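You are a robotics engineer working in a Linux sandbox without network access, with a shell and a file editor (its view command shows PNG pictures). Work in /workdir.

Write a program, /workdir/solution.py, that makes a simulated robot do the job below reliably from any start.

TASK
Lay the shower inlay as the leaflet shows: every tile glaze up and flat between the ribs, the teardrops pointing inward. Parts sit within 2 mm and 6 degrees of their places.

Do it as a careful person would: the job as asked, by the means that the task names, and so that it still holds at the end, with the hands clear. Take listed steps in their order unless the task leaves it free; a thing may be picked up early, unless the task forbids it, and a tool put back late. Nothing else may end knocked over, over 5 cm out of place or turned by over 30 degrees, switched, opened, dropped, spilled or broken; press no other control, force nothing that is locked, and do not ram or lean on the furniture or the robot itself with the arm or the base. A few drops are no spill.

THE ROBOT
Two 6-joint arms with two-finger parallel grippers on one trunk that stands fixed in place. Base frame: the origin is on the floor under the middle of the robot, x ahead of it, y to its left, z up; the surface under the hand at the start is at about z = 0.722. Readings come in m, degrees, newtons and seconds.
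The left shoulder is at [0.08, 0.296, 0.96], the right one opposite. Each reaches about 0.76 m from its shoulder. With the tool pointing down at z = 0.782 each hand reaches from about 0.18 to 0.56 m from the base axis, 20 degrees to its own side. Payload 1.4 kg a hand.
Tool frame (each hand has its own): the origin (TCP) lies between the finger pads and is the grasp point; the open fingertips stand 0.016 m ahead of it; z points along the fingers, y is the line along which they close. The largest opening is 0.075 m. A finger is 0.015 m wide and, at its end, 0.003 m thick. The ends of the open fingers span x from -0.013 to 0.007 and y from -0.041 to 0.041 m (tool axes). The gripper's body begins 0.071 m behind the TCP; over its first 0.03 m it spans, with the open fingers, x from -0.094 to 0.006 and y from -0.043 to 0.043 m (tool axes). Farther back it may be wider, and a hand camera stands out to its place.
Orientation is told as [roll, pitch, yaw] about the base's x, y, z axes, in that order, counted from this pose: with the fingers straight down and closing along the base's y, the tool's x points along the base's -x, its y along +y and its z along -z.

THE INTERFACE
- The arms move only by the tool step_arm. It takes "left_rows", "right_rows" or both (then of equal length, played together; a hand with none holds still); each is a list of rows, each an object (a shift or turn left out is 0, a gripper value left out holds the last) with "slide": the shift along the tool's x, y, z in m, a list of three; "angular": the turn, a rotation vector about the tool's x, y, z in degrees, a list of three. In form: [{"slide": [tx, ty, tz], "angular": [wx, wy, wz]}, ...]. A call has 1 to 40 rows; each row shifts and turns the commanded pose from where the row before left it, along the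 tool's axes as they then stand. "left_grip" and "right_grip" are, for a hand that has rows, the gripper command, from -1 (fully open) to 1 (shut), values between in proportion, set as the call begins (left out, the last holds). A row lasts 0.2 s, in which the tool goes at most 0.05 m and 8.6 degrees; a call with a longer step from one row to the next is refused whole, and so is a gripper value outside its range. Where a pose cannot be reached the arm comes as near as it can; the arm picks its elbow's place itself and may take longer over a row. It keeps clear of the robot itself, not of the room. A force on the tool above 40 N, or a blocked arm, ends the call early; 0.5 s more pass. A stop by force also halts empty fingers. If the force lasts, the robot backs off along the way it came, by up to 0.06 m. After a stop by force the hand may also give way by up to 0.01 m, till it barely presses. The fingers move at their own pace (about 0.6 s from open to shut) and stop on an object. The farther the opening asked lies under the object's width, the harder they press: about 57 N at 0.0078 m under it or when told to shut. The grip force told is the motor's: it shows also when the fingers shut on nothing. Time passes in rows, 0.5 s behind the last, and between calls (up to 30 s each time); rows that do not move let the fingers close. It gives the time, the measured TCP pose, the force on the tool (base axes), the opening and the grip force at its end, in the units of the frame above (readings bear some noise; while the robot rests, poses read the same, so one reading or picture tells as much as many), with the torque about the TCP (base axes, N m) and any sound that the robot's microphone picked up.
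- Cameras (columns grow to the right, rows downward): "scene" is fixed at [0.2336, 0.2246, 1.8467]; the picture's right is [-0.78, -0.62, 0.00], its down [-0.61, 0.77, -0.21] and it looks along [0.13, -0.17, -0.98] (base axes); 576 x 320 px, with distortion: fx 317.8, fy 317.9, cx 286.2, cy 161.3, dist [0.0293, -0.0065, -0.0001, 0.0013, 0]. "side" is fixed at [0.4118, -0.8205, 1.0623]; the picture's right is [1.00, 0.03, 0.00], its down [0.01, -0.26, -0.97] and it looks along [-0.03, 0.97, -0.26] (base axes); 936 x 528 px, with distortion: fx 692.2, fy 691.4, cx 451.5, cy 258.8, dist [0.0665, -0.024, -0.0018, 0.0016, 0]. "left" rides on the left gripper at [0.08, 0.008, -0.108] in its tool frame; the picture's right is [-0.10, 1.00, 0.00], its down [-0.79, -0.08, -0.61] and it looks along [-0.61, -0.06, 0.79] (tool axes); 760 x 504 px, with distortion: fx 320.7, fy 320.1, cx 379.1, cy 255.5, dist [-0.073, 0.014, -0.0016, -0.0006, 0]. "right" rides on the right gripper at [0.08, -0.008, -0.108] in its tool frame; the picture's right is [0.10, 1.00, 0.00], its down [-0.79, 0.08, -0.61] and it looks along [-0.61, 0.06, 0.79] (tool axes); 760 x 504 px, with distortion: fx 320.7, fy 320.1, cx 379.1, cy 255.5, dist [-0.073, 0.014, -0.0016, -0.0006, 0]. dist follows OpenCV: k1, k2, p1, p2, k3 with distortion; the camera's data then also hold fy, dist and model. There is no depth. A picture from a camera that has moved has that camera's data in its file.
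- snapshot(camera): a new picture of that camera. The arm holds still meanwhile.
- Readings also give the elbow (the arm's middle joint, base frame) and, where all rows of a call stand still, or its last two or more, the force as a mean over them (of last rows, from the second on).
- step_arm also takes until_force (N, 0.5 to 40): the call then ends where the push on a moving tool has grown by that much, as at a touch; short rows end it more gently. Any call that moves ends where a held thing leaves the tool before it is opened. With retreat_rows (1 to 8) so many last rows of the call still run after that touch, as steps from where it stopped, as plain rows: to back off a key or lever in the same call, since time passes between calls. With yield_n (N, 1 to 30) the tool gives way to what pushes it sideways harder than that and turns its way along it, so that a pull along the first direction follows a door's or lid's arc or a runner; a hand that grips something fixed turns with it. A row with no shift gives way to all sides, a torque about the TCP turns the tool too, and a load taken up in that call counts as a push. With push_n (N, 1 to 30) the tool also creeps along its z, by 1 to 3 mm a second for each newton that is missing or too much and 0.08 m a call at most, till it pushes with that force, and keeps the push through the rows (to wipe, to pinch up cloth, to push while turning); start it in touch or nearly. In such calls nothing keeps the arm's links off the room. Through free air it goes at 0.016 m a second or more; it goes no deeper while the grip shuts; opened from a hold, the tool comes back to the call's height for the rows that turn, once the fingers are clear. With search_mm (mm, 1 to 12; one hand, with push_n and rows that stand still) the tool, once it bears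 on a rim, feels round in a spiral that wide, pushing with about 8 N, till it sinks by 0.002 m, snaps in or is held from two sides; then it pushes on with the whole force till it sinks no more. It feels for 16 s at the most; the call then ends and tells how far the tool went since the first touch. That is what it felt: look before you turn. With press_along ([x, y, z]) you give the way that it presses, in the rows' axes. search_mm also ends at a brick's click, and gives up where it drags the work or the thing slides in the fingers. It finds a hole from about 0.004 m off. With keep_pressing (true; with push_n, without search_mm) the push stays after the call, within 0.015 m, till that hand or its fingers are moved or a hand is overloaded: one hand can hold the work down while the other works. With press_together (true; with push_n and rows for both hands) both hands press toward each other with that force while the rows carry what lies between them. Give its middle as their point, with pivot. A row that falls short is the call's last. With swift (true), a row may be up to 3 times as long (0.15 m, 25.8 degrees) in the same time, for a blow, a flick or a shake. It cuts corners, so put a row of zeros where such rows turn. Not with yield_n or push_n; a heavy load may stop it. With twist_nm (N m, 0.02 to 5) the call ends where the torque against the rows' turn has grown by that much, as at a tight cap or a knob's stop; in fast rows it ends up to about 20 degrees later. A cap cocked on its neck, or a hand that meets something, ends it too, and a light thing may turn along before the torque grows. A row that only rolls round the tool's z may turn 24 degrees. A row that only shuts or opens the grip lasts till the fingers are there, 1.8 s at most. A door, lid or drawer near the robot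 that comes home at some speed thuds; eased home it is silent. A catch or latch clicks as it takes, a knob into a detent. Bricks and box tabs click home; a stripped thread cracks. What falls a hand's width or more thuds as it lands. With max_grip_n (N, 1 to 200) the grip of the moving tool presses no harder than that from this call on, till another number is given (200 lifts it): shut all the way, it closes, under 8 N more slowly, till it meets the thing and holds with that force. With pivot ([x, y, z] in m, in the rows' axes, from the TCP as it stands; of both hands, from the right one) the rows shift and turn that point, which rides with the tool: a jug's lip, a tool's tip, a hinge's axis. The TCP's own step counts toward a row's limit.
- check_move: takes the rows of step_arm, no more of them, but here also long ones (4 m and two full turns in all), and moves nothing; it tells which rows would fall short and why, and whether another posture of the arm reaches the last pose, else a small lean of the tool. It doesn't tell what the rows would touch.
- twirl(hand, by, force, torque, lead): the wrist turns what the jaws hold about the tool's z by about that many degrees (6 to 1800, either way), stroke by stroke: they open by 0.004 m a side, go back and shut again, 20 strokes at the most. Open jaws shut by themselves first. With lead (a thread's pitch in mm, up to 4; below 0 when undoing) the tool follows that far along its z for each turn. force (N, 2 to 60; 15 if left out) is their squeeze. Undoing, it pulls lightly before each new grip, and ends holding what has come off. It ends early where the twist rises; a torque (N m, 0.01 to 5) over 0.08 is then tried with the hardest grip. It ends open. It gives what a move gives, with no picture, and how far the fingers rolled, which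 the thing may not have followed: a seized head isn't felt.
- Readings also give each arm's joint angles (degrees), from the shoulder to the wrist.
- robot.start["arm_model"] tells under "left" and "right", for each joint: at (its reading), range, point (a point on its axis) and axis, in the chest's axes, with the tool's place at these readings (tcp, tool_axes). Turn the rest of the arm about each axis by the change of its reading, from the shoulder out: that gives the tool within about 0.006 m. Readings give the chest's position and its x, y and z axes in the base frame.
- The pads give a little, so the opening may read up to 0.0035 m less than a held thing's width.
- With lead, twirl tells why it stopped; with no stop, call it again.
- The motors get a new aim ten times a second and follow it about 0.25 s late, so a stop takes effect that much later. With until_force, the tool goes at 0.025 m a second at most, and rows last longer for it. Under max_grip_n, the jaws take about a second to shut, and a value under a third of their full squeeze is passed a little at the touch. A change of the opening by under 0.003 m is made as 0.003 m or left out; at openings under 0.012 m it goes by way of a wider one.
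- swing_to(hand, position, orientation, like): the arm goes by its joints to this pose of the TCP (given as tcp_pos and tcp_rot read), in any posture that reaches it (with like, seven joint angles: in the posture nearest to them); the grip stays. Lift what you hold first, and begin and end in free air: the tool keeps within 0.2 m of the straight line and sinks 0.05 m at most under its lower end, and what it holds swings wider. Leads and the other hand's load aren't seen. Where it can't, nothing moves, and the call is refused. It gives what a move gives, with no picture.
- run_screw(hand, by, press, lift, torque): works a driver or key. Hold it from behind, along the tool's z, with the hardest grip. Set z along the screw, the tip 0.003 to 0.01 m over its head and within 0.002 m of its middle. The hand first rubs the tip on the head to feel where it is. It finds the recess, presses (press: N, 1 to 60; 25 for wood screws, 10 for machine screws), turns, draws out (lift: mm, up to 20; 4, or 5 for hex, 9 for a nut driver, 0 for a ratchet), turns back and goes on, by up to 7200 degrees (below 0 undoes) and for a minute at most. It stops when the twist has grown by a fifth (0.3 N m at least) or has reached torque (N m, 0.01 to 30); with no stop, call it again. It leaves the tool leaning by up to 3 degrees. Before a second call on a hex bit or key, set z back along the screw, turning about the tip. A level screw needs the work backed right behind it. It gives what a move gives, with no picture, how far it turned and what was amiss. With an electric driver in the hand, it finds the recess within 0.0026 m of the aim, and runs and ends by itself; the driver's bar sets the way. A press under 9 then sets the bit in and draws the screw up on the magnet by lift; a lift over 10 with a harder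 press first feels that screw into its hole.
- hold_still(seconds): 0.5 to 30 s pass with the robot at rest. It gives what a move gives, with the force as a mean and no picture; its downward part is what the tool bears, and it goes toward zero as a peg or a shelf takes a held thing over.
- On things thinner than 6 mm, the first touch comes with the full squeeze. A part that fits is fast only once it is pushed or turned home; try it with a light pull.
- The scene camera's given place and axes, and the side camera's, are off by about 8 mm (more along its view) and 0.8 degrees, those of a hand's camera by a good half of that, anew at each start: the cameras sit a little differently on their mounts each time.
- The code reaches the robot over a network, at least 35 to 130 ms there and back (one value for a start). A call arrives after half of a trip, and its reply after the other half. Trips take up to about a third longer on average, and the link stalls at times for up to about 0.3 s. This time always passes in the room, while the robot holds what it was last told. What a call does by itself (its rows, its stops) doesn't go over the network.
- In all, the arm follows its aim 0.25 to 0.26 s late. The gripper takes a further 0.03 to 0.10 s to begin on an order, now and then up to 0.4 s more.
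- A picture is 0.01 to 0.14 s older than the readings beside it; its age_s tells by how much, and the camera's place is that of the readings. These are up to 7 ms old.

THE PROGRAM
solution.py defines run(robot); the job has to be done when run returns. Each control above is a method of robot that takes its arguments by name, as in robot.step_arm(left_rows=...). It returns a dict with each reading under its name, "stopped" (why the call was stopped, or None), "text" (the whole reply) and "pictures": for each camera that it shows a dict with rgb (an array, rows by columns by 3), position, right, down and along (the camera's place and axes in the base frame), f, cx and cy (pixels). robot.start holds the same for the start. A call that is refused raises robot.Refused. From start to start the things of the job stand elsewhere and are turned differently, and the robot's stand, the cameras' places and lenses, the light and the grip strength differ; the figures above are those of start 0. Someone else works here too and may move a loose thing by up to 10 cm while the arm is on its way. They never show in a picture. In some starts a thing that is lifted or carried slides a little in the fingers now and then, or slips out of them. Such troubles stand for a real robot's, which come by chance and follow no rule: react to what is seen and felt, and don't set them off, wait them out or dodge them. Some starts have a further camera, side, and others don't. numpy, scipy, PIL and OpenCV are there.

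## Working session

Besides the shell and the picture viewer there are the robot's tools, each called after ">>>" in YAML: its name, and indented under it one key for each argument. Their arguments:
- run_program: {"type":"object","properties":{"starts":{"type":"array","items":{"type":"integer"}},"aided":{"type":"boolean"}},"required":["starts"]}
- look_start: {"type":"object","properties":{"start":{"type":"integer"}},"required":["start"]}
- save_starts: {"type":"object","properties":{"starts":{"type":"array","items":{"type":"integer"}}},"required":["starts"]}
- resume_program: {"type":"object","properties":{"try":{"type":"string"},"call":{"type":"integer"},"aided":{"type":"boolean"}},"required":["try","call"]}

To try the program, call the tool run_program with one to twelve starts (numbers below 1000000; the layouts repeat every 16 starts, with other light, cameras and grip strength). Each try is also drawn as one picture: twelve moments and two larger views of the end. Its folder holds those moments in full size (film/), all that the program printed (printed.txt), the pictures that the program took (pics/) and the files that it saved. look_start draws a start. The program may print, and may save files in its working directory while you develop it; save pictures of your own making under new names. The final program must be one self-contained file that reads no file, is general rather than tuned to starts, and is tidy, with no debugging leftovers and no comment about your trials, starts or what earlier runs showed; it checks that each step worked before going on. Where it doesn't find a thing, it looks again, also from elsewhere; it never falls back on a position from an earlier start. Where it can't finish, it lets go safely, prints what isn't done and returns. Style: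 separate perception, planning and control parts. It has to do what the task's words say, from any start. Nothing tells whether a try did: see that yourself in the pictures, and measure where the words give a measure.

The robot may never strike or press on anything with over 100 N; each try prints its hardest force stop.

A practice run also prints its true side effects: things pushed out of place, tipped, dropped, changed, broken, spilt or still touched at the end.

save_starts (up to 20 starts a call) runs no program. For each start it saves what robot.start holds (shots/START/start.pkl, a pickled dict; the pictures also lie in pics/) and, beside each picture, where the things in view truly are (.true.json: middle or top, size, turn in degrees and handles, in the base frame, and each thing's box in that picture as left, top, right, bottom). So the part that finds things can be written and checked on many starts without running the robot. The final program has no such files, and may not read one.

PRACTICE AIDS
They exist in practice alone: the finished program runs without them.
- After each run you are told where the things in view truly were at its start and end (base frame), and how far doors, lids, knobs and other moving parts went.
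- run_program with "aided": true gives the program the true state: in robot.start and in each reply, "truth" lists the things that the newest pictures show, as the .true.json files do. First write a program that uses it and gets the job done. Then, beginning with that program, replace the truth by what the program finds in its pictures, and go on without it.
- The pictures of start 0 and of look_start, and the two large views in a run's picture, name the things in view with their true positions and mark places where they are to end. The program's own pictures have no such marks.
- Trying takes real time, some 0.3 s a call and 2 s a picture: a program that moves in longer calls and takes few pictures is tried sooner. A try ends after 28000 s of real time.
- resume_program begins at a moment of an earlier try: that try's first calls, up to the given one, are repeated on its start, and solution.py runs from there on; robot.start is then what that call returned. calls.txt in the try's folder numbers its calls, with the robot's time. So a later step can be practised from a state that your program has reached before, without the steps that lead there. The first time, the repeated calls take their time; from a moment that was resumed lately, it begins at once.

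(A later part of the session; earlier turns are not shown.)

```bash
cd /workdir; wc -l src/*.py; cat src/00_head.py src/10_geometry.py src/20_models.py
```

```text
   61 src/00_head.py
  106 src/10_geometry.py
  137 src/20_models.py
  290 src/30_vision.py
  228 src/40_detect.py
  194 src/45_world.py
  166 src/50_kinematics.py
   94 src/60_paths.py
  323 src/65_plans.py
   94 src/70_hand.py
  171 src/80_skills.py
   95 src/90_job.py
 1959 total
"""Lay the shower inlay: two strips, twelve octagons and six dots into a ribbed tray.

Perception fits solid models of the fingers, the tray and the tiles to the edges in the
hand cameras' pictures. Planning picks the arm, the grasp and the way. Control steers the
fingertips by what the camera sees, and the job checks every step in a new picture.

Lengths are in metres and angles in radians. A hand's frame has its origin between the
fingertips, x away from its camera, y along the closing line and z up along the fingers.
"""
import itertools
from collections import Counter

import cv2
import numpy as np
from scipy.optimize import linear_sum_assignment
from scipy.spatial import ConvexHull
from scipy.spatial.transform import Rotation

MM = 1e-3
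DEG = np.pi / 180

TABLE = 0.722
BOARD = 12.4 * MM
FLOOR = TABLE + BOARD
PITCH = 57 * MM
RIDGE = 4.15 * MM
RIM = 9.45 * MM
INNER = np.array([101.8, 113.2]) * MM
OUTER = np.array([105.8, 117.6]) * MM
CHANNEL = 94.1 * MM

SIZES = {
    "octagon": np.array([54.0, 54.0, 10.0]) * MM,
    "dot": np.array([20.8, 20.8, 10.0]) * MM,
    "strip": np.array([225.0, 14.2, 16.0]) * MM,
}
SHAPES = {"green": "strip", "red": "octagon", "white": "octagon", "blue": "octagon",
          "black": "dot", "yellow": "dot"}
# How far down a tile's side its glaze stands out from the body.
GLAZE_BAND = {"green": 1.7 * MM, "red": 1.55 * MM, "white": 0.2 * MM, "blue": 1.7 * MM,
              "black": 1.9 * MM, "yellow": 0.6 * MM}
SYMMETRY = {"octagon": 8, "dot": 4, "strip": 2}
COLOURS = {
    "wood": (165, 140, 100), "board": (150, 145, 135), "rib": (165, 80, 40),
    "brass": (140, 110, 30), "biscuit": (125, 105, 88), "border": (45, 45, 45),
    "green": (60, 110, 80), "red": (170, 62, 48), "white": (205, 200, 185),
    "blue": (42, 72, 125), "black": (45, 43, 40), "yellow": (205, 160, 45),
}
MATERIALS = list(COLOURS)

# The outline of one finger as the hand's camera sees it, with the pad at y = 0.
FINGER = np.array([[49.45, 1.76, 45.7], [13.14, -0.34, 5.1], [0.28, 0.19, 0.0],
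                   [-1.21, 2.65, 0.7], [-1.37, 7.55, 28.85], [-1.52, 22.82, 65.6],
                   [-3.37, 24.27, 74.1]]) * MM
WIDEST = 75 * MM


class Trouble(Exception):
    """A step did not work; the job looks again and tries anew."""


# ======================================================================================
# Geometry
# ======================================================================================

def pose(rotation=np.eye(3), position=(0, 0, 0)):
    rotation, position = np.asarray(rotation), np.asarray(position)
    frame = np.zeros(np.broadcast_shapes(rotation.shape[:-2], position.shape[:-1]) + (4, 4))
    frame[..., :3, :3], frame[..., :3, 3], frame[..., 3, 3] = rotation, position, 1
    return frame


def shift(x=0.0, y=0.0, z=0.0):
    return pose(position=(x, y, z))


def invert(frame):
    return np.linalg.inv(frame)


def apply(frame, points):
    return np.asarray(points) @ frame[:3, :3].T + frame[:3, 3]


def attitude(yaw, lean=0.0, roll=0.0):
    """Lean swings the fingertips away from the camera, roll swings them sideways."""
    angles = np.stack(np.broadcast_arrays(yaw, roll, np.negative(lean)), -1)
    turns = Rotation.from_euler("ZXY", angles.reshape(-1, 3)).as_matrix()
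    return turns.reshape(angles.shape + (3,))


def angles_of(frame):
    yaw, roll, pitch = Rotation.from_matrix(frame[:3, :3]).as_euler("ZXY")
    return np.array([yaw, -pitch, roll])


def flat(x, y, z, yaw):
    return pose(attitude(yaw), (x, y, z))


def tilt_of(frame):
    return np.arccos(np.clip(frame[2, 2], -1, 1))


def wrap(angle, period=2 * np.pi):
    return (angle + period / 2) % period - period / 2


def displace(frame, twist):
    """Turn a frame about its own origin and shift it, both in the outer axes."""
    turn = Rotation.from_rotvec(twist[:3]).as_matrix()
    return pose(turn @ frame[:3, :3], frame[:3, 3] + twist[3:6])


def twist_between(start, end):
    turn = Rotation.from_matrix(end[:3, :3] @ start[:3, :3].T).as_rotvec()
    return np.r_[turn, end[:3, 3] - start[:3, 3]]


def norm(vectors):
    return np.linalg.norm(vectors, axis=-1)


def unit(vectors):
    return vectors / np.maximum(norm(vectors), 1e-12)[..., None]


def rectangle(x0, x1, y0, y1):
    return np.array([[x0, y0], [x1, y0], [x1, y1], [x0, y1]])


def octagon(flats):
    angle = (np.arange(8) + 0.5) * 45 * DEG
    return np.c_[np.cos(angle), np.sin(angle)] * flats / 2 / np.cos(22.5 * DEG)


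def prism(polygon, bottom, top):
    return np.array([[x, y, z] for z in (bottom, top) for x, y in polygon])


def carry_outline(frame, outline):
    return outline @ frame[:2, :2].T + frame[:2, 3]


def outward_normals(outline):
    normals = unit(np.roll(outline, -1, axis=0) - outline) @ [[0, -1], [1, 0]]
    return normals * np.sign(normals[0] @ (outline[0] - outline.mean(0)))


def gap_between(one, other):
    """How far apart two outlines are, roughly; below zero they overlap."""
    gaps = []
    for first, second in ((one, other), (other, one)):
        normals = outward_normals(first)
        gaps.append(((second @ normals.T).min(0) - (first * normals).sum(1)).max())
    return max(gaps)


def raised(where, height):
    return shift(z=height) @ where


def about(point, change):
    """The change of pose, made about this point instead of the origin."""
    return shift(*point) @ change @ shift(*np.negative(point))


# ======================================================================================
# Perception: models of the things
# ======================================================================================

class Solid:
    """A convex piece of one material."""

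    def __init__(self, corners, material, tracked=True):
        self.corners = np.asarray(corners, float)
        self.material = MATERIALS.index(material)
        hull = ConvexHull(self.corners)
        alike = np.abs(hull.equations[:, None] - hull.equations).max(-1) < 1e-6
        first, face = np.unique(alike.argmax(1), return_inverse=True)
        self.planes = hull.equations[first]
        self.edges = [(*self.corners[np.delete(triangle, k)],
                       self.planes[face[i], :3], self.planes[face[j], :3])
                      for i, triangle in enumerate(hull.simplices)
                      for k, j in enumerate(hull.neighbors[i]) if tracked and face[i] < face[j]]


class Model:
    """Solids in one frame, with points spread along their edges."""

    SPACING = 1.25 * MM

    def __init__(self, solids):
        self.solids = solids
        rows = []
        for index, solid in enumerate(solids):
            for start, end, left, right in solid.edges:
                length = norm(end - start)
                count = int(length / self.SPACING)
                for k in range(count if length > 3 * MM else 0):
                    part = (k + 0.5) / count
                    rows.append([*(start + part * (end - start)), *(end - start) / length,
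                                 *left, *right, min(part, 1 - part) * length,
                                 k - count // 2, index])
        rows = np.array(rows)
        self.points, self.tangents, self.left, self.right = np.split(rows[:, :12], 4, axis=1)
        self.to_corner = rows[:, 12]
        self.rank, self.solid = rows[:, 13:].astype(int).T


def tile_outline(shape, inset=0.0):
    x, y, _ = SIZES[shape] / 2 - inset
    return octagon(2 * x) if shape == "octagon" else rectangle(-x, x, -y, y)


def tile_model(kind):
    """The origin is the middle of the underside; a teardrop points along x."""
    shape = SHAPES[kind]
    top = SIZES[shape][2]
    seam = top - GLAZE_BAND[kind]
    return Model([Solid(prism(tile_outline(shape), 0, seam), "biscuit", False),
                  Solid(prism(tile_outline(shape, 0.35 * MM), seam, top), kind)])


def rib(start, end):
    along = unit(np.subtract(end, start))
    side = np.array([-along[1], along[0]]) * 0.885 * MM
    section = [(-1, 0), (1, 0), (-1, 2.6 * MM), (1, 2.6 * MM), (0, RIDGE)]
    return Solid([[*(point + k * side), z] for point in (start, end) for k, z in section], "rib")


def tray_border():
    """The outlines of the rim's four bars and of the fixed triangles along it."""
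    (u, v), (wide, long), leg = INNER, OUTER, 12.8 * MM
    bars, triangles = [], []
    for s in (-1, 1):
        bars += [rectangle(s * u, s * wide, -long, long), rectangle(-u, u, s * v, s * long)]
        a, b = s * (np.array([1.5, 2]) * PITCH - 1.5 * MM)
        triangles += [[(a, y - leg), (a, y + leg), (a - s * leg, y)] for y in (-PITCH, 0, PITCH)]
        triangles += [[(x - leg, b), (x + leg, b), (x, b - s * leg)] for x in (-PITCH / 2, PITCH / 2)]
        triangles += [[(a, t * b), (a, t * (b - s * leg)), (a - s * leg, t * b)] for t in (-1, 1)]
    return bars, list(np.array(triangles))


def tray_model():
    """The origin is the middle of the pockets' floor; y runs along the long side."""
    solids, seen = [], set()
    cell = octagon(PITCH)
    for i, j, k in itertools.product((-1, 0, 1), (-1.5, -0.5, 0.5, 1.5), range(8)):
        start, end = cell[[k - 1, k]] + np.array([i, j]) * PITCH
        u, v = np.round((start + end) / 2 / PITCH, 2)
        if (u, v) not in seen and abs(u) < 1.5 and abs(v) < 2:
            seen.add((u, v))
            solids.append(rib(start, end))
    solids += [rib(np.array([u, -2]) * PITCH, np.array([u, 2]) * PITCH) for u in (-1.5, 1.5)]
    for bar in BARS:
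        crest = np.clip(bar, -INNER - [2 * MM, 1], INNER + [2 * MM, 1])
        solids.append(Solid(prism(crest, 0.6 * MM, RIM), "brass"))
        if (crest != bar).any():
            solids.append(Solid(prism(crest + np.sign(bar) * [2 * MM, 0], 0, RIM), "brass", False))
    solids += [Solid(prism(triangle, 0, RIM), "border", False) for triangle in TRIANGLES]
    return Model(solids + [Solid(prism(TRAY_OUTLINE, -BOARD, 0), "board", False)])


BARS, TRIANGLES = tray_border()
TRAY_OUTLINE = rectangle(-1, 1, -1, 1) * OUTER
TILE_MODELS = {kind: tile_model(kind) for kind in SHAPES}
TRAY_MODEL = tray_model()


class Body:
    """A model at a pose. The spread (turn, shift) says how far a fit may move it."""

    def __init__(self, model, where, spread=None):
        self.model, self.pose, self.spread = model, where, spread
        self.in_hand = False
        self.score, self.seen = 0.0, 0


class Tile(Body):
    def __init__(self, kind, where, spread=None):
        super().__init__(TILE_MODELS[kind], where, spread)
        self.kind, self.shape = kind, SHAPES[kind]
        self.length, self.width, self.height = SIZES[self.shape]
        self.range = np.inf

    def on_table(self):
        return self.pose[2, 3] < TABLE + 0.5 * MM

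    def top(self):
        return apply(self.pose, prism(tile_outline(self.shape), 0, self.height))[:, 2].max()

    def middle(self):
        return apply(self.pose, (0, 0, self.height / 2))

    def footprint(self):
        return carry_outline(self.pose, tile_outline(self.shape))


def spread(tilt, yaw, across, height):
    """Standard deviations, given in degrees and millimetres."""
    return np.array([tilt * DEG, tilt * DEG, yaw * DEG, across * MM, across * MM, height * MM])
```

```bash
cd /workdir; cat src/30_vision.py
```

```text
# ======================================================================================
# Perception: pictures and edge fits
# ======================================================================================

OPPONENT = np.array([[0.2, 0.2, 0.2], [0.7, -0.7, 0.0], [0.3, 0.3, -0.6]], np.float32)
TONES = np.array(list(COLOURS.values())) @ OPPONENT.T
GLAZES = [MATERIALS.index(kind) for kind in SHAPES]


def camera_pose(picture):
    u, _, vt = np.linalg.svd(np.c_[picture["right"], picture["down"], picture["along"]])
    return pose(u @ vt, picture["position"])


def pick_pixels(image, pixels):
    pixels = pixels.astype(np.float32)
    return cv2.remap(image, pixels, None, cv2.INTER_CUBIC, borderMode=cv2.BORDER_REPLICATE)


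def finger_outlines(opening):
    return [(FINGER + [0, opening / 2, 0]) * [1, side, 1] for side in (-1, 1)]


class View:
    """A hand camera's picture, with the hand's pose and how uncertain that pose is."""

    def __init__(self, picture, hand, covariance, mount, opening):
        self.rgb = np.asarray(picture["rgb"])
        self.tones = cv2.GaussianBlur(self.rgb.astype(np.float32) @ OPPONENT.T, (0, 0), 0.6)
        self.focal = np.array([picture["f"], picture.get("fy", picture["f"])])
        self.centre = np.array([picture["cx"], picture["cy"]])
        self.distortion = list(picture.get("dist", [0] * 4))[:4]
        self.hand, self.covariance = hand, covariance
        self.mount, self.opening = mount, opening
        self.free = self._beside_gripper()
        self.sure = self.on_tray = False

    def camera(self):
        return self.hand @ self.mount

    def project(self, points):
        """Pixels of points given in the camera's frame."""
        k1, k2, p1, p2 = self.distortion
        depth = np.maximum(points[..., 2], 1e-3)
        x, y = np.clip(points[..., 0] / depth, -2, 2), np.clip(points[..., 1] / depth, -2, 2)
        r = x * x + y * y
        gain = 1 + r * (k1 + r * k2) + 2 * (p1 * y + p2 * x)
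        return np.stack([x * gain + p2 * r, y * gain + p1 * r], -1) * self.focal + self.centre

    def pixels_of(self, points):
        return self.project(apply(invert(self.camera()), points))

    def is_free(self, pixels):
        last = np.array(self.free.shape[::-1]) - 1
        index = np.clip(np.round(pixels).astype(int), 0, last)
        return self.free[index[..., 1], index[..., 0]]

    def _beside_gripper(self):
        covered = np.zeros(self.rgb.shape[:2], np.uint8)
        covered[[0, -1]] = covered[:, [0, -1]] = 1
        half = max(self.opening / 2 + 25 * MM, 50 * MM)
        body = np.array([[-4 * MM, -half, 70 * MM], [-4 * MM, half, 70 * MM],
                         [60 * MM, half, 110 * MM], [60 * MM, -half, 110 * MM]])
        for outline in finger_outlines(self.opening) + [body]:
            if outline is not body:
                outline = np.r_[outline, outline[[-1, 0]] + [50 * MM, 0, 35 * MM]]
            pixels = self.project(apply(invert(self.mount), outline))
            cv2.fillPoly(covered, [np.round(pixels).astype(np.int32)], 1)
        return cv2.dilate(covered, cv2.getStructuringElement(cv2.MORPH_ELLIPSE, (7, 7))) == 0


def first_hits(solids, directions):
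    """For rays (x, y, 1) from the camera, the index of the nearest solid, or -1."""
    order = np.argsort(directions[:, 0])
    rays = np.c_[directions[order], np.ones(len(order))]
    across = rays[:, 0].copy()
    depth, hit = np.full(len(rays), np.inf), np.full(len(rays), -1)
    for number, (solid, frame) in enumerate(solids):
        corners = apply(frame, solid.corners)
        if corners[:, 2].max() < 0.01:
            continue
        outline = corners[:, :2] / np.maximum(corners[:, 2:], 1e-3)
        low, high = outline.min(0), outline.max(0)
        first, last = np.searchsorted(across, (low[0], high[0]))
        down = rays[first:last, 1]
        near = first + np.flatnonzero((down >= low[1]) & (down <= high[1]))
        if not len(near):
            continue
        normals = solid.planes[:, :3] @ frame[:3, :3].T
        slope = normals @ rays[near].T + 1e-12
        reach = (normals @ frame[:3, 3] - solid.planes[:, 3])[:, None] / slope
        enter = np.where(slope < 0, reach, 0).max(0)
        closer = (enter < np.where(slope > 0, reach, np.inf).min(0)) & (enter < depth[near])
        depth[near[closer]], hit[near[closer]] = enter[closer], number
    hit[order] = hit.copy()
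    return hit


class Edges:
    """The points at which the fitted bodies should show an edge in a view."""

    STEP = 3.0
    PROBES = np.array([-1.6, -0.3, 0.5, 2.0])

    def __init__(self, view, fitted, others):
        bodies = list(fitted) + list(others)
        frames = [invert(view.camera()) @ body.pose for body in bodies]
        solids = [(solid, frame) for body, frame in zip(bodies, frames)
                  for solid in body.model.solids]
        first = np.cumsum([0] + [len(body.model.solids) for body in bodies])
        rows = np.concatenate([self._outline(view, body.model, frames[k], k, first[k])
                               for k, body in enumerate(fitted)])
        probes = rows[:, 6:8] + self.PROBES[:, None, None] * rows[:, 8:10] / view.focal[0]
        hit = first_hits(solids, probes.reshape(-1, 2)).reshape(4, -1)
        material = np.array([solid.material for solid, _ in solids] + [0])[hit]
        rimmed = np.isin(material[1], GLAZES) & (hit[2] == hit[1] - 1)
        clean = ((hit[1] == rows[:, 11]) & (material[0] == material[1])
                 & (material[1] != material[2]) & ((material[2] == material[3]) | rimmed))
        rows = rows[clean]
        self.points, self.tangents, self.outward = rows[:, :3], rows[:, 3:6], rows[:, 8:10]
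        self.owner = rows[:, 10].astype(int)
        self.inside, self.outside = material[1::2, clean]

    def _outline(self, view, model, frame, owner, first):
        sight = invert(frame)[:3, 3] - model.points
        rim = np.flatnonzero((sight * model.left).sum(1) * (sight * model.right).sum(1) < 0)
        points = apply(frame, model.points[rim])
        tangents = model.tangents[rim] @ frame[:3, :3].T
        pixels = view.project(points)
        scale = norm(view.project(points + tangents * MM) - pixels) / MM + 1e-9
        stride = np.clip(np.round(self.STEP / scale / model.SPACING), 1, 99)
        keep = ((points[:, 2] > 0.02) & view.is_free(pixels) & (model.rank[rim] % stride == 0)
                & (model.to_corner[rim] * scale > 1.8))
        rim, points, tangents = rim[keep], points[keep], tangents[keep]
        normal = np.cross(points, tangents)
        bulge = (model.left[rim] + model.right[rim]) @ frame[:3, :3].T
        outward = unit(normal[:, :2]) * np.sign((normal * bulge).sum(1))[:, None]
        return np.c_[points, tangents, points[:, :2] / points[:, 2:], outward,
                     np.full(len(rim), owner), first + model.solid[rim]]

    def place(self, frames, vectors, shifted=True):
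        """Carry each point or direction by the frame of the body that it belongs to."""
        own = np.array(frames)[self.owner]
        return np.einsum("nij,nj->ni", own[:, :3, :3], vectors) + own[:, :3, 3] * shifted


def search_edges(view, pixels, normals, contrast, reach):
    """Find a step of the given colour contrast along each normal; also say how clear it is."""
    steps = np.arange(-reach - 1.5, reach + 1.51, 0.5)
    line = pixels[:, None] + steps[:, None] * normals[:, None]
    along = (normals @ [[0, 1], [-1, 0]])[:, None]
    profile = sum(pick_pixels(view.tones, line + k * along) for k in (-1, 0, 1)) / 3
    level = np.einsum("ntc,nc->nt", profile, unit(contrast))
    fall = level[:, :-4] - level[:, 4:]
    before, here, after = fall[:, :-2], fall[:, 1:-1], fall[:, 2:]
    steps = steps[3:-3]
    merit = here * (here >= before) * (here >= after) * np.exp(-0.5 * (steps / reach) ** 2)
    best = np.arange(len(pixels)), merit.argmax(1)
    bend = np.minimum(before[best] - 2 * here[best] + after[best], -1e-6)
    offset = steps[best[1]] + np.clip(0.25 * (before[best] - after[best]) / bend, -0.5, 0.5)
    clarity = np.clip((here[best] / np.maximum(norm(contrast), 30) - 0.08) / 0.22, 0, 1)
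    return pixels + offset[:, None] * normals, clarity * (merit.max(1) > 0)


def pixel_gradient(view, points, normals):
    base = view.project(points)
    return np.stack([((view.project(points + 1e-6 * axis) - base) * normals).sum(1) * 1e6
                     for axis in np.eye(3)], 1)


def fit(view, bodies, others=(), reaches=(6, 4, 2.5, 2), hold_camera=False):
    """Move the hand and the bodies, each within its spread, till their edges meet the picture's.

    The unknowns are the hand's twist and, for each body, its twist and an offset in pixels
    that takes up the blur. Sets each body's score: the share of its edges that was found.
    """
    count = 6 + 7 * len(bodies)
    prior = np.zeros((count, count))
    prior[:6, :6] = np.eye(6) * 1e14 if hold_camera else np.linalg.inv(view.covariance)
    for k, body in enumerate(bodies):
        deviation = np.r_[np.full(6, 1e-7) if body.spread is None else body.spread, 0.2]
        block = slice(6 + 7 * k, 13 + 7 * k)
        axes = np.eye(7)
        axes[:3, :3] = axes[3:6, 3:6] = (view.hand if body.in_hand else body.pose)[:3, :3]
        prior[block, block] = axes @ np.diag(deviation ** -2.0) @ axes.T
        body.score, body.seen = 0.0, 0
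    hand_before, poses_before = view.hand, [body.pose for body in bodies]
    free = np.array([not body.in_hand for body in bodies])
    state, edges = np.zeros(count), None
    for turn, reach in enumerate(reaches):
        if turn % 2 == 0:
            edges = Edges(view, bodies, others)
        if len(edges.owner) < 4:
            return
        frames = [invert(view.camera()) @ body.pose for body in bodies]
        if turn % 2 == 0:
            local = edges.place(invert(frames), edges.points)
            tangents = edges.tangents
        points = edges.place(frames, local)
        pixels = view.project(points)
        normals = unit(view.project(points + 1e-5 * tangents) - pixels) @ [[0, 1], [-1, 0]]
        normals *= np.sign((normals * edges.outward).sum(1))[:, None]
        inside = TONES[edges.inside]
        glazed = np.isin(edges.inside, GLAZES)
        shown = pick_pixels(view.tones, (pixels - (reach + 1.5) * normals)[:, None])[:, 0]
        inside[glazed] = shown[glazed]
        found, clarity = search_edges(view, pixels, normals, inside - TONES[edges.outside], reach)
        for step in range(4):
            camera = view.camera()
            world = edges.place([body.pose for body in bodies], local)
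            points = apply(invert(camera), world)
            miss = ((found - view.project(points)) * normals).sum(1) - state[12::7][edges.owner]
            weight = clarity / (1 + (miss / max(0.5, 0.5 * reach * 0.6 ** step)) ** 2)
            slope = pixel_gradient(view, points, normals) @ camera[:3, :3].T
            origins = np.array([body.pose[:3, 3] for body in bodies])[edges.owner]
            by_hand = -np.c_[np.cross(world - view.hand[:3, 3], slope), slope]
            by_body = np.c_[np.cross(world - origins, slope), slope, np.ones(len(miss))]
            jacobian = np.c_[by_hand * free[edges.owner, None], by_body]
            normal, pull = prior.copy(), -prior @ state
            for k in np.unique(edges.owner):
                own = edges.owner == k
                index = np.r_[:6, 6 + 7 * k:13 + 7 * k]
                weighted = jacobian[own].T * weight[own]
                normal[np.ix_(index, index)] += weighted @ jacobian[own]
                pull[index] += weighted @ miss[own]
            state += np.linalg.solve(normal, pull)
            view.hand = displace(hand_before, state[:6])
            for k, body in enumerate(bodies):
                body.pose = displace(poses_before[k], state[6 + 7 * k:])
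                if body.in_hand:
                    body.pose = view.hand @ invert(hand_before) @ body.pose
    if not hold_camera:
        view.covariance = np.linalg.inv(normal)[:6, :6]
    for k, body in enumerate(bodies):
        own = edges.owner == k
        body.seen = own.sum()
        body.score = (clarity * (np.abs(miss) < 1))[own].sum() / max(body.seen, 1)
    return edges, pixels, miss, clarity


def finger_points(opening):
    """Points along both fingers' outlines, and the outlines' directions there."""
    points, tangents = [], []
    for side, outline in zip((-1, 1), finger_outlines(opening)):
        for start, end, count in zip(outline, outline[1:], (18, 5, 2, 10, 14)):
            part = np.arange(1, count + 1)[:, None] / (count + 1)
            points.append(start + part * (end - start))
            tangents.append(np.tile(side * (end - start), (count, 1)))
    return np.concatenate(points), unit(np.concatenate(tangents))


def find_mount(views):
    """The camera's pose on the hand, from the fingers' outlines at several openings."""
    def outline(view, frame):
        points, tangents = finger_points(view.opening)
        seen = apply(frame, points)
        pixels = view.project(seen)
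        along = view.project(apply(frame, points + 1e-5 * tangents)) - pixels
        return seen, pixels, unit(along) @ [[0, -1], [1, 0]]

    nominal = invert(views[0].mount)
    lateral, depth = np.arange(-14, 14.1, 1) * MM, np.arange(-32, 32.1, 2) * MM
    grid = np.array(list(itertools.product(lateral, lateral, depth)))
    merit = 0
    for view in views:
        seen, _, normals = outline(view, nominal)
        light = cv2.GaussianBlur(np.minimum(view.tones[..., 0], 70), (0, 0), 1.5)
        pixels = view.project(seen[::2] + grid[:, None]).astype(np.float32)
        for axis, gradient in enumerate(np.gradient(light)[::-1]):
            merit = merit + cv2.remap(gradient, pixels, None, cv2.INTER_LINEAR) @ normals[::2, axis]
    state = np.r_[0, 0, 0, grid[merit.argmax()]]
    prior = np.diag(np.r_[[0.5 * DEG] * 3, [8 * MM] * 3] ** -2.0)
    for reach in (4, 3, 3, 2, 2, 2):
        frame = displace(nominal, state)
        normal, pull, hits = prior.copy(), -prior @ state, []
        for view in views:
            seen, pixels, normals = outline(view, frame)
            darker = np.tile([-40.0, 0, 0], (len(seen), 1))
            found, clarity = search_edges(view, pixels, normals, darker, reach)
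            miss = ((found - pixels) * normals).sum(1)
            slope = pixel_gradient(view, seen, normals)
            jacobian = np.c_[np.cross(seen - frame[:3, 3], slope), slope]
            weighted = jacobian.T * 4 * clarity / (1 + (2 * miss / reach) ** 2)
            normal += weighted @ jacobian
            pull += weighted @ miss
            hits.append(clarity * (np.abs(miss) < 0.8))
        state += np.linalg.solve(normal, pull)
    return invert(displace(nominal, state)), np.mean(hits)
```

```bash
cd /workdir; cat src/40_detect.py src/45_world.py
```

```text
# ======================================================================================
# Perception: finding things
# ======================================================================================

class TopView:
    """A view redrawn as seen from above on a level plane; rows run along x, columns along y."""

    def __init__(self, view, height, step, radius=0.42):
        camera = view.camera()
        above = camera[2, 3] - height
        radius = min(radius, 2.6 * above)
        self.step, self.corner = step, camera[:2, 3] - radius
        line = np.arange(0, 2 * radius, step, dtype=np.float32) - np.float32(radius)
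        x, y = np.meshgrid(line, line, indexing="ij")
        sight = np.stack([x, y, np.full_like(x, -above)], -1) @ camera[:3, :3].astype(np.float32)
        pixels = view.project(sight)
        self.valid = view.is_free(pixels) & (sight[..., 2] > 0.02) & (np.hypot(x, y) < radius)
        self.rgb = pick_pixels(cv2.GaussianBlur(view.rgb, (0, 0), 0.8), pixels).astype(np.float32)

    def point(self, cell):
        return self.corner + np.asarray(cell) * self.step

    def cell(self, point):
        return (np.asarray(point)[..., :2] - self.corner) / self.step


def disc(diameter):
    return cv2.getStructuringElement(cv2.MORPH_ELLIPSE, (diameter, diameter))


def tray_stencil(yaw, scale, step):
    half, fine = int(0.17 / step), 4
    image = np.zeros(((2 * half + 1) * fine,) * 2, np.float32)
    for solid in TRAY_MODEL.solids:
        if solid.edges:
            cells = (solid.corners @ attitude(yaw).T)[:, 1::-1] * scale / step + half + 0.5
            cv2.fillConvexPoly(image, cv2.convexHull((cells * fine).astype(np.int32)), 1.0)
    image = cv2.resize(image, None, fx=1 / fine, fy=1 / fine, interpolation=cv2.INTER_AREA)
    image = cv2.GaussianBlur(image, (0, 0), 1.0)
    return unit((image - image.mean()).ravel()).reshape(image.shape)


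def guess_trays(view):
    """Likely poses of the tray, from the thin coloured lines of its ribs and rim."""
    top = TopView(view, FLOOR + RIDGE, MM)
    tones = top.rgb @ OPPONENT.T
    lines = cv2.morphologyEx(norm(tones[..., 1:]), cv2.MORPH_TOPHAT, disc(11))
    lines = np.minimum(lines, 30) * cv2.erode(top.valid.astype(np.uint8), disc(7))
    lines = cv2.resize(lines, None, fx=0.5, fy=0.5, interpolation=cv2.INTER_AREA)
    margin = int(0.17 / (2 * MM))
    lines = np.pad(cv2.GaussianBlur(lines, (0, 0), 1.0), margin)
    eye, guesses = view.camera()[:3, 3], []
    for yaw, scale in itertools.product(np.arange(-90, 90, 4.5) * DEG, (0.94, 1, 1.06)):
        match = cv2.matchTemplate(lines, tray_stencil(yaw, scale, 2 * MM), cv2.TM_CCORR)
        cell = np.array(np.unravel_index(match.argmax(), match.shape))
        middle = eye + (np.r_[top.point(2 * cell + 0.5), FLOOR] - eye) / scale
        guesses.append((match.max(), flat(*middle, yaw)))
    return [where for _, where in sorted(guesses, key=lambda guess: -guess[0])[:4]]


def tints(rgb):
    """Logarithms of red over green, of blue over green and of green."""
    red, green, blue = np.moveaxis(np.log(np.maximum(rgb, 0) + 8), -1, 0)
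    return np.stack([red - green, blue - green, green], -1)


def wood_tint(top):
    samples = tints(top.rgb[::3, ::3][top.valid[::3, ::3]])
    tint = tints(np.array(COLOURS["wood"], np.float32))
    for width in (0.15, 0.12, 0.1, 0.08):
        near = samples[norm(samples[:, :2] - tint[:2]) < width]
        tint = np.median(near, axis=0) if len(near) > 200 else tint
    return tint


def peaks(merit, floor, apart):
    best = (merit > floor) & (merit == cv2.dilate(merit, np.ones((apart, apart))))
    cells = np.argwhere(best)
    return cells[np.argsort(-merit[best])][:14]


def guess_tiles(top, wood):
    """Shapes and rough poses of patches that have a tile's size and lie on bare wood."""
    tint = tints(top.rgb) - wood
    unlike = np.clip((norm(tint[..., :2]) - 0.08) / 0.1, 0, 1)
    unlike = np.maximum(unlike, np.clip((-tint[..., 2] - 0.7) / 0.3, 0, 1)) * top.valid

    def share(image, kernel):
        kernel = kernel.astype(np.float32) / kernel.sum()
        seen = cv2.filter2D(top.valid.astype(np.float32), -1, kernel, borderType=0)
        total = cv2.filter2D(image.astype(np.float32), -1, kernel, borderType=0)
        return total / np.maximum(seen, 1e-3), seen

    guesses = []
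    for shape, bright in (("octagon", 0), ("dot", 1)):
        size = SIZES[shape][0]
        line = np.arange(-int(0.9 * size / top.step) - 3, int(0.9 * size / top.step) + 4) * top.step
        radius = np.hypot(*np.meshgrid(line, line))
        ring = (radius > 0.55 * size + 4 * MM) & (radius < 0.55 * size + 12 * MM)
        inside, seen = share(unlike, radius < 0.5 * size)
        merit = (inside - share(unlike, ring)[0]) * (seen > 0.7)
        guesses += [(shape, top.point(cell), None) for cell in peaks(merit, 0.42, 13)]
    green = ((tint[..., 0] < -0.3) & (tint[..., 1] < 0.1 - 0.25 * tint[..., 0]) & top.valid)
    count, labels, stats, _ = cv2.connectedComponentsWithStats(green.astype(np.uint8))
    for label in np.flatnonzero(stats[:, cv2.CC_STAT_AREA] * top.step ** 2 > 900 * MM ** 2):
        points = top.point(np.argwhere(labels == label))
        axes = np.linalg.svd(points - points.mean(0), full_matrices=False)[2]
        low, high = np.percentile(points @ axes.T, (0.3, 99.7), axis=0)
        length, width = high - low
        missing = SIZES["strip"][0] - length
        if width < 24 * MM and -20 * MM < missing < 110 * MM:
            for end in (0,) if missing < 10 * MM else (-0.5, 0.5):
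                middle = ((low + high) / 2 + [end * missing, 0]) @ axes
                guesses.append(("strip", middle, np.arctan2(axes[0, 1], axes[0, 0])))
    return guesses


def face_tints(view, tile, points):
    """The tints at points of a tile's glaze, and which of these points show."""
    pixels = view.pixels_of(apply(tile.pose, np.c_[points, np.full(len(points), tile.height)]))
    rgb = pick_pixels(view.rgb, pixels[:, None])[:, 0].astype(np.float32)
    return tints(rgb), view.is_free(pixels)


def circle(radius, count=48):
    angle = np.arange(count) * 2 * np.pi / count
    return radius * np.c_[np.cos(angle), np.sin(angle)]


def glaze_kind(view, tile, wood):
    """Which glaze a tile has, by its tint beside the wood's; glare only makes it paler."""
    if tile.shape == "strip":
        return "green"
    tint, shows = face_tints(view, tile, circle(0.41 * tile.width if tile.shape == "octagon" else 5 * MM))
    if shows.mean() < 0.4:
        return None
    redder, bluer, lighter = np.median(tint[shows], axis=0) - wood
    if tile.shape == "dot":
        if bluer < -0.1 and lighter > -0.4:
            return "yellow"
        return "black" if -0.35 < redder < 0.05 and 0.08 < bluer < 0.55 and lighter < 0.1 else None
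    if redder > 0.05:
        return "red"
    if bluer > 0.5 or drop_heading(view, tile) is not None:
        return "blue"
    return "white" if lighter > 0 and bluer > 0.1 and shows.mean() > 0.6 else None


def drop_heading(view, tile):
    """The turn from a blue tile's x to its teardrop's tip, or None where that is unclear."""
    points = np.concatenate([circle(radius) for radius in np.arange(4, 23, 2) * MM])
    tint, shows = face_tints(view, tile, points)
    if shows.mean() < 0.6:
        return None
    turns, matches = np.arange(8) * 45 * DEG, []
    for turn in turns:
        x, y = (points[shows] @ attitude(turn)[:2, :2]).T / MM
        drop = (np.hypot(x + 8.5, y) < 12) | ((x > -4) & (np.abs(y) < 0.445 * (21 - x)))
        matches.append(np.corrcoef(drop, -tint[shows, 1])[0, 1])
    second, best = np.sort(matches)[-2:]
    return turns[np.argmax(matches)] if best > max(0.7, second + 0.1) else None


def outline_yaw(view, tile):
    """The turn about the vertical at which the glaze's outline meets the strongest edges."""
    corners = tile_outline(tile.shape, 0.4 * MM)
    part = np.linspace(0.1, 0.9, 7)[:, None, None]
    rim = (corners + part * (np.roll(corners, 1, axis=0) - corners)).reshape(-1, 2)
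    turns = np.arange(12) / 12 * 2 * np.pi / SYMMETRY[tile.shape]
    merits = []
    for turn in turns:
        frame = tile.pose @ flat(0, 0, tile.height, turn)
        sides = [view.pixels_of(apply(frame, np.c_[rim + side * unit(rim), 0 * rim[:, 0]]))
                 for side in (-1.2 * MM, 1.2 * MM)]
        inner, outer = pick_pixels(view.tones, np.array(sides))
        merits.append((norm(inner - outer) * view.is_free(sides[1])).sum())
    return turns[np.argmax(merits)]


def lies_on_wood(view, tile, wood):
    """Whether enough of the tile shows, with bare wood on every side that shows."""
    corners = tile_outline(tile.shape)
    part = np.linspace(0.05, 0.95, 10)[:, None, None]
    rim = (corners + part * (np.roll(corners, 1, axis=0) - corners)).swapaxes(0, 1)
    if face_tints(view, tile, rim.reshape(-1, 2))[1].mean() < (0.8 if tile.shape == "dot" else 0.5):
        return False
    bare = []
    for side in rim:
        around = prism(side + 13 * MM * unit(side.mean(0)), 0, tile.height)
        pixels = view.pixels_of(apply(tile.pose, around)).reshape(2, -1, 2)
        tint = tints(pick_pixels(view.rgb, pixels).astype(np.float32)) - wood
        like = (norm(tint[..., :2]) < 0.16).any(0)[view.is_free(pixels).all(0)]
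        bare.append(like.mean() if len(like) > 2 else 1.0)
    return min(bare[1::2]) > 0.3 if tile.shape == "strip" else np.mean(bare) > 0.4


def find_tiles(view, tray):
    """The tiles that lie on the table in this view."""
    top = TopView(view, TABLE + 10 * MM, 2 * MM)
    wood, eye, tiles = wood_tint(top), view.camera()[:3, 3], []
    for shape, point, yaw in guess_tiles(top, wood):
        height = SIZES[shape][2]
        seen_at = 0.8 * height if yaw is None else height
        point = point + (eye[:2] - point) * (seen_at - 10 * MM) / (eye[2] - TABLE - 10 * MM)
        where = flat(*point, TABLE, yaw or 0.0)
        if (np.abs(invert(tray.pose) @ where)[:2, 3] < OUTER + 4 * MM).all():
            continue
        sample = {"strip": "green", "octagon": "white", "dot": "black"}[shape]
        tile = Tile(sample, where, spread(0.3, 10, 4, 0.3))
        fit(view, [tile], reaches=(5, 3), hold_camera=True)
        if yaw is None:
            tile.pose = tile.pose @ flat(0, 0, 0, outline_yaw(view, tile))
        fit(view, [tile], reaches=(3, 2), hold_camera=True)
        least = 0.72 if shape == "dot" else 0.86
        if tile.score < least or tile.seen < 10 or not lies_on_wood(view, tile, wood):
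            continue
        tile.kind = glaze_kind(view, tile, wood)
        turn = drop_heading(view, tile) if tile.kind == "blue" else 0.0
        if tile.kind and turn is not None:
            tile.model, tile.pose = TILE_MODELS[tile.kind], tile.pose @ flat(0, 0, 0, turn)
            tiles.append(tile)
    kept = []
    for tile in sorted(tiles, key=lambda tile: (tile.shape == "dot", -tile.score)):
        if all(gap_between(tile.footprint(), other.footprint()) > -5 * MM for other in kept):
            kept.append(tile)
    return kept


# ======================================================================================
# Perception: what is known of the table
# ======================================================================================

class Slot:
    """A place in the tray, and the kind of tile that the leaflet puts there."""

    def __init__(self, kind, u, v, turn=0.0):
        self.kind, self.local = kind, flat(u, v, 0, turn)
        self.filled, self.nudges = False, 0

    def __str__(self):
        return "{} tile at ({:.0f}, {:.0f}) mm in the tray".format(self.kind, *self.local[:2, 3] / MM)


def leaflet_steps():
    signs = list(itertools.product((1, -1), repeat=2))
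    return [
        [Slot("green", s * CHANNEL, 0, 90 * DEG) for s in (1, -1)],
        [Slot("red", 0, s * PITCH / 2) for s in (1, -1)],
        [Slot("white", 0, s * 1.5 * PITCH) for s in (1, -1)]
        + [Slot("white", s * PITCH, t * PITCH / 2) for s, t in signs],
        [Slot("blue", s * PITCH, t * 1.5 * PITCH, np.arctan2(-t, -s)) for s, t in signs],
        [Slot("black", s * PITCH / 2, t * PITCH, 45 * DEG) for s, t in signs]
        + [Slot("yellow", s * PITCH / 2, 0, 45 * DEG) for s in (1, -1)],
    ]


def share_in_view(view, tile):
    outline = tile_outline(tile.shape)
    points = np.concatenate([outline * part for part in (0.3, 0.65, 1.0)])
    return face_tints(view, tile, points)[1].mean()


def sight_range(view, points):
    """The camera's distance from points, counted longer for a slanting sight."""
    sight = view.camera()[:3, 3] - points
    return norm(sight) ** 2 / np.maximum(sight[..., 2], 0.01)


def on_the_table(where):
    return flat(*where[:2, 3], TABLE, angles_of(where)[0])


def agree(bodies):
    """Whether a fair part of these bodies' edges lies on bodies that fit the picture well."""
    good = sum(body.seen for body in bodies if body.score > 0.55)
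    return good > max(12, 0.4 * sum(body.seen for body in bodies))


class World:
    """The tray, its slots and the loose tiles, kept up to date from the hands' pictures."""

    LAID = spread(0.2, 0.5, 0.45, 0.15)
    LOOSE = spread(0.15, 2, 3, 0.15)
    HELD = np.array([0.6 * DEG, 1.2 * DEG, 0.6 * DEG, 2.5 * MM, 0.3 * MM, 0.7 * MM])
    CELLS = np.array(list(itertools.product(np.arange(0.2, 0.8, 0.04), np.arange(-0.6, 0.61, 0.04), [TABLE])))

    def __init__(self):
        self.tray, self.loose, self.mirages = None, [], []
        self.steps = leaflet_steps()
        self.slots = [slot for step in self.steps for slot in step]
        self.doubt = np.zeros(len(self.CELLS))

    def empty(self):
        return [slot for slot in self.slots if not slot.filled]

    def missing(self):
        """The kinds of which fewer tiles are known than slots are left."""
        return set(Counter(slot.kind for slot in self.empty()) - Counter(tile.kind for tile in self.loose))

    def stray(self):
        """The topmost of the loose tiles that lie on the tray or on something else, or None."""
        return max((tile for tile in self.loose if not tile.on_table()), key=Tile.top, default=None)

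    def slot_under(self, tile):
        """The empty slot that a tile has only just missed, or None."""
        for slot in self.empty():
            offset = invert(self.place_of(slot)) @ tile.pose
            turn = wrap(angles_of(offset)[0], 2 * np.pi / (1 if tile.kind == "blue" else SYMMETRY[tile.shape]))
            if slot.kind == tile.kind and norm(offset[:2, 3]) < 7 * MM and abs(turn) < 14 * DEG:
                return slot
        return None

    def suspect(self, point, radius, weight=1.0):
        """Note that a tile may lie near this point."""
        self.doubt += weight * np.exp(-0.5 * (norm((self.CELLS - point)[:, :2]) / radius) ** 2)

    def least_known(self):
        """The point round which a missing tile most likely lies; asking again gives another."""
        nearness = np.exp(-0.5 * (norm(self.CELLS[:, None] - self.CELLS) / 0.07) ** 2)
        best = (nearness @ self.doubt).argmax()
        self.doubt *= 1 - 0.5 * nearness[best]
        return self.CELLS[best]

    def place_of(self, slot):
        return self.tray.pose @ slot.local

    def laid(self):
        return [Tile(slot.kind, self.place_of(slot), self.LAID) for slot in self.slots if slot.filled]

    def find_tray(self, hand):
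        """Fix the hand's pose by the tray; its first sighting sets the frame for both hands."""
        view = hand.view()
        start, covariance = view.hand, view.covariance

        def attempt(guess, reaches):
            tray = self.tray or Body(TRAY_MODEL, flat(*guess[:2, 3], FLOOR, angles_of(guess)[0]))
            turn = angles_of(invert(guess) @ tray.pose)[0]
            guess = guess @ flat(0, 0, 0, turn - wrap(turn, np.pi))
            view.hand, view.covariance = tray.pose @ invert(guess) @ start, covariance
            fit(view, [tray], reaches=reaches)
            return tray.score * (tray.seen > 150), start @ invert(view.hand) @ tray.pose

        def best(guesses, reaches):
            return max((attempt(guess, reaches) for guess in guesses), key=lambda result: result[0])

        _, seen = best(guess_trays(view), (12, 10, 8, 6, 4, 2.5))
        lattice = itertools.product((-PITCH, 0, PITCH), repeat=2)
        score, seen = best([seen @ shift(u, v) for u, v in lattice], (3, 2))
        if score < 0.62:
            return False
        if self.tray is None:
            self.tray = Body(TRAY_MODEL, flat(*seen[:2, 3], FLOOR, angles_of(seen)[0]))
            self.suspect(seen[:3, 3], 0.3)
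        attempt(seen, (3, 2))
        hand.calibration.learn(view)
        return True

    def look(self, hand, extra=(), search=False):
        """Take a picture, and fit the hand, the loose tiles and the extra bodies to it."""
        view = hand.view()
        start, covariance = view.hand, view.covariance
        known = [tile for tile in self.loose if share_in_view(view, tile) > 0.2]
        extra = list(extra) + ([hand.load] if hand.load else [])
        if hand.load:
            hand.load.pose = view.hand @ hand.grip
        before = [body.pose for body in extra]
        for reaches in ((7, 5, 3, 2), (16, 12, 9, 6, 4, 2.5)):
            marks = [Body(TRAY_MODEL, self.tray.pose)]
            marks += [tile for tile in self.laid() if share_in_view(view, tile) > 0]
            twins = [Tile(tile.kind, tile.pose, self.LOOSE) for tile in known]
            fit(view, marks + twins + extra, reaches=reaches)
            view.sure = agree(marks + twins)
            if view.sure:
                hand.calibration.learn(view)
                break
            view.hand, view.covariance = start, covariance
            for body, where in zip(extra, before):
                body.pose = where
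        view.on_tray = view.sure and agree(marks)
        for tile, twin in zip(known, twins):
            tile.score = twin.score * view.sure * (twin.seen >= 8)
            if tile.score > 0.7 and sight_range(view, tile.middle()) < max(tile.range, 0.3):
                tile.pose = on_the_table(twin.pose) if tile.on_table() else twin.pose
                tile.range = sight_range(view, tile.middle())
        if search:
            self._take_in(view, known, find_tiles(view, self.tray))
        return view

    def _take_in(self, view, known, found):
        """Drop the tiles that have left their places, and add or renew those that were found."""
        shows = [view.is_free(view.pixels_of(self.CELLS + [x, y, 0])) for x, y in circle(0.03, 4)]
        quality = np.clip((0.62 - sight_range(view, self.CELLS)) / 0.25, 0, 1)
        self.doubt *= 1 - 0.85 * np.all(shows, axis=0) * quality
        for tile in known:
            if tile.score < 0.45 and share_in_view(view, tile) > 0.7 and sight_range(view, tile.middle()) < 0.5:
                self.lose(tile)
        for new in found:
            new.pose = on_the_table(new.pose)
            new.range = sight_range(view, new.middle()) / share_in_view(view, new)
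            rivals = [tile for tile in self.loose
                      if gap_between(tile.footprint(), new.footprint()) < -3 * MM]
            if (all(new.range < 1.2 * tile.range for tile in rivals)
                    and all(norm(new.middle() - point) > 8 * MM for point in self.mirages)):
                self.loose = [tile for tile in self.loose if tile not in rivals] + [new]

    def lose(self, tile):
        self.loose = [other for other in self.loose if other is not tile]
        self.suspect(tile.middle(), 0.07)

    def nearest(self, tile, within):
        """The loose tile of the same kind that now lies where this one was, or None."""
        alike = [(norm(other.middle() - tile.middle()), k) for k, other in enumerate(self.loose)
                 if other.kind == tile.kind]
        return self.loose[min(alike)[1]] if alike and min(alike)[0] < within else None

    def obstacles(self, but=None):
        """Outlines and top heights of what stands on the table."""
        parts = [(TRAY_OUTLINE, RIDGE)] + [(outline, RIM) for outline in BARS + TRIANGLES]
        return ([(carry_outline(self.tray.pose, outline), FLOOR + height) for outline, height in parts]
                + [(tile.footprint(), tile.top()) for tile in self.loose + self.laid() if tile is not but])
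```

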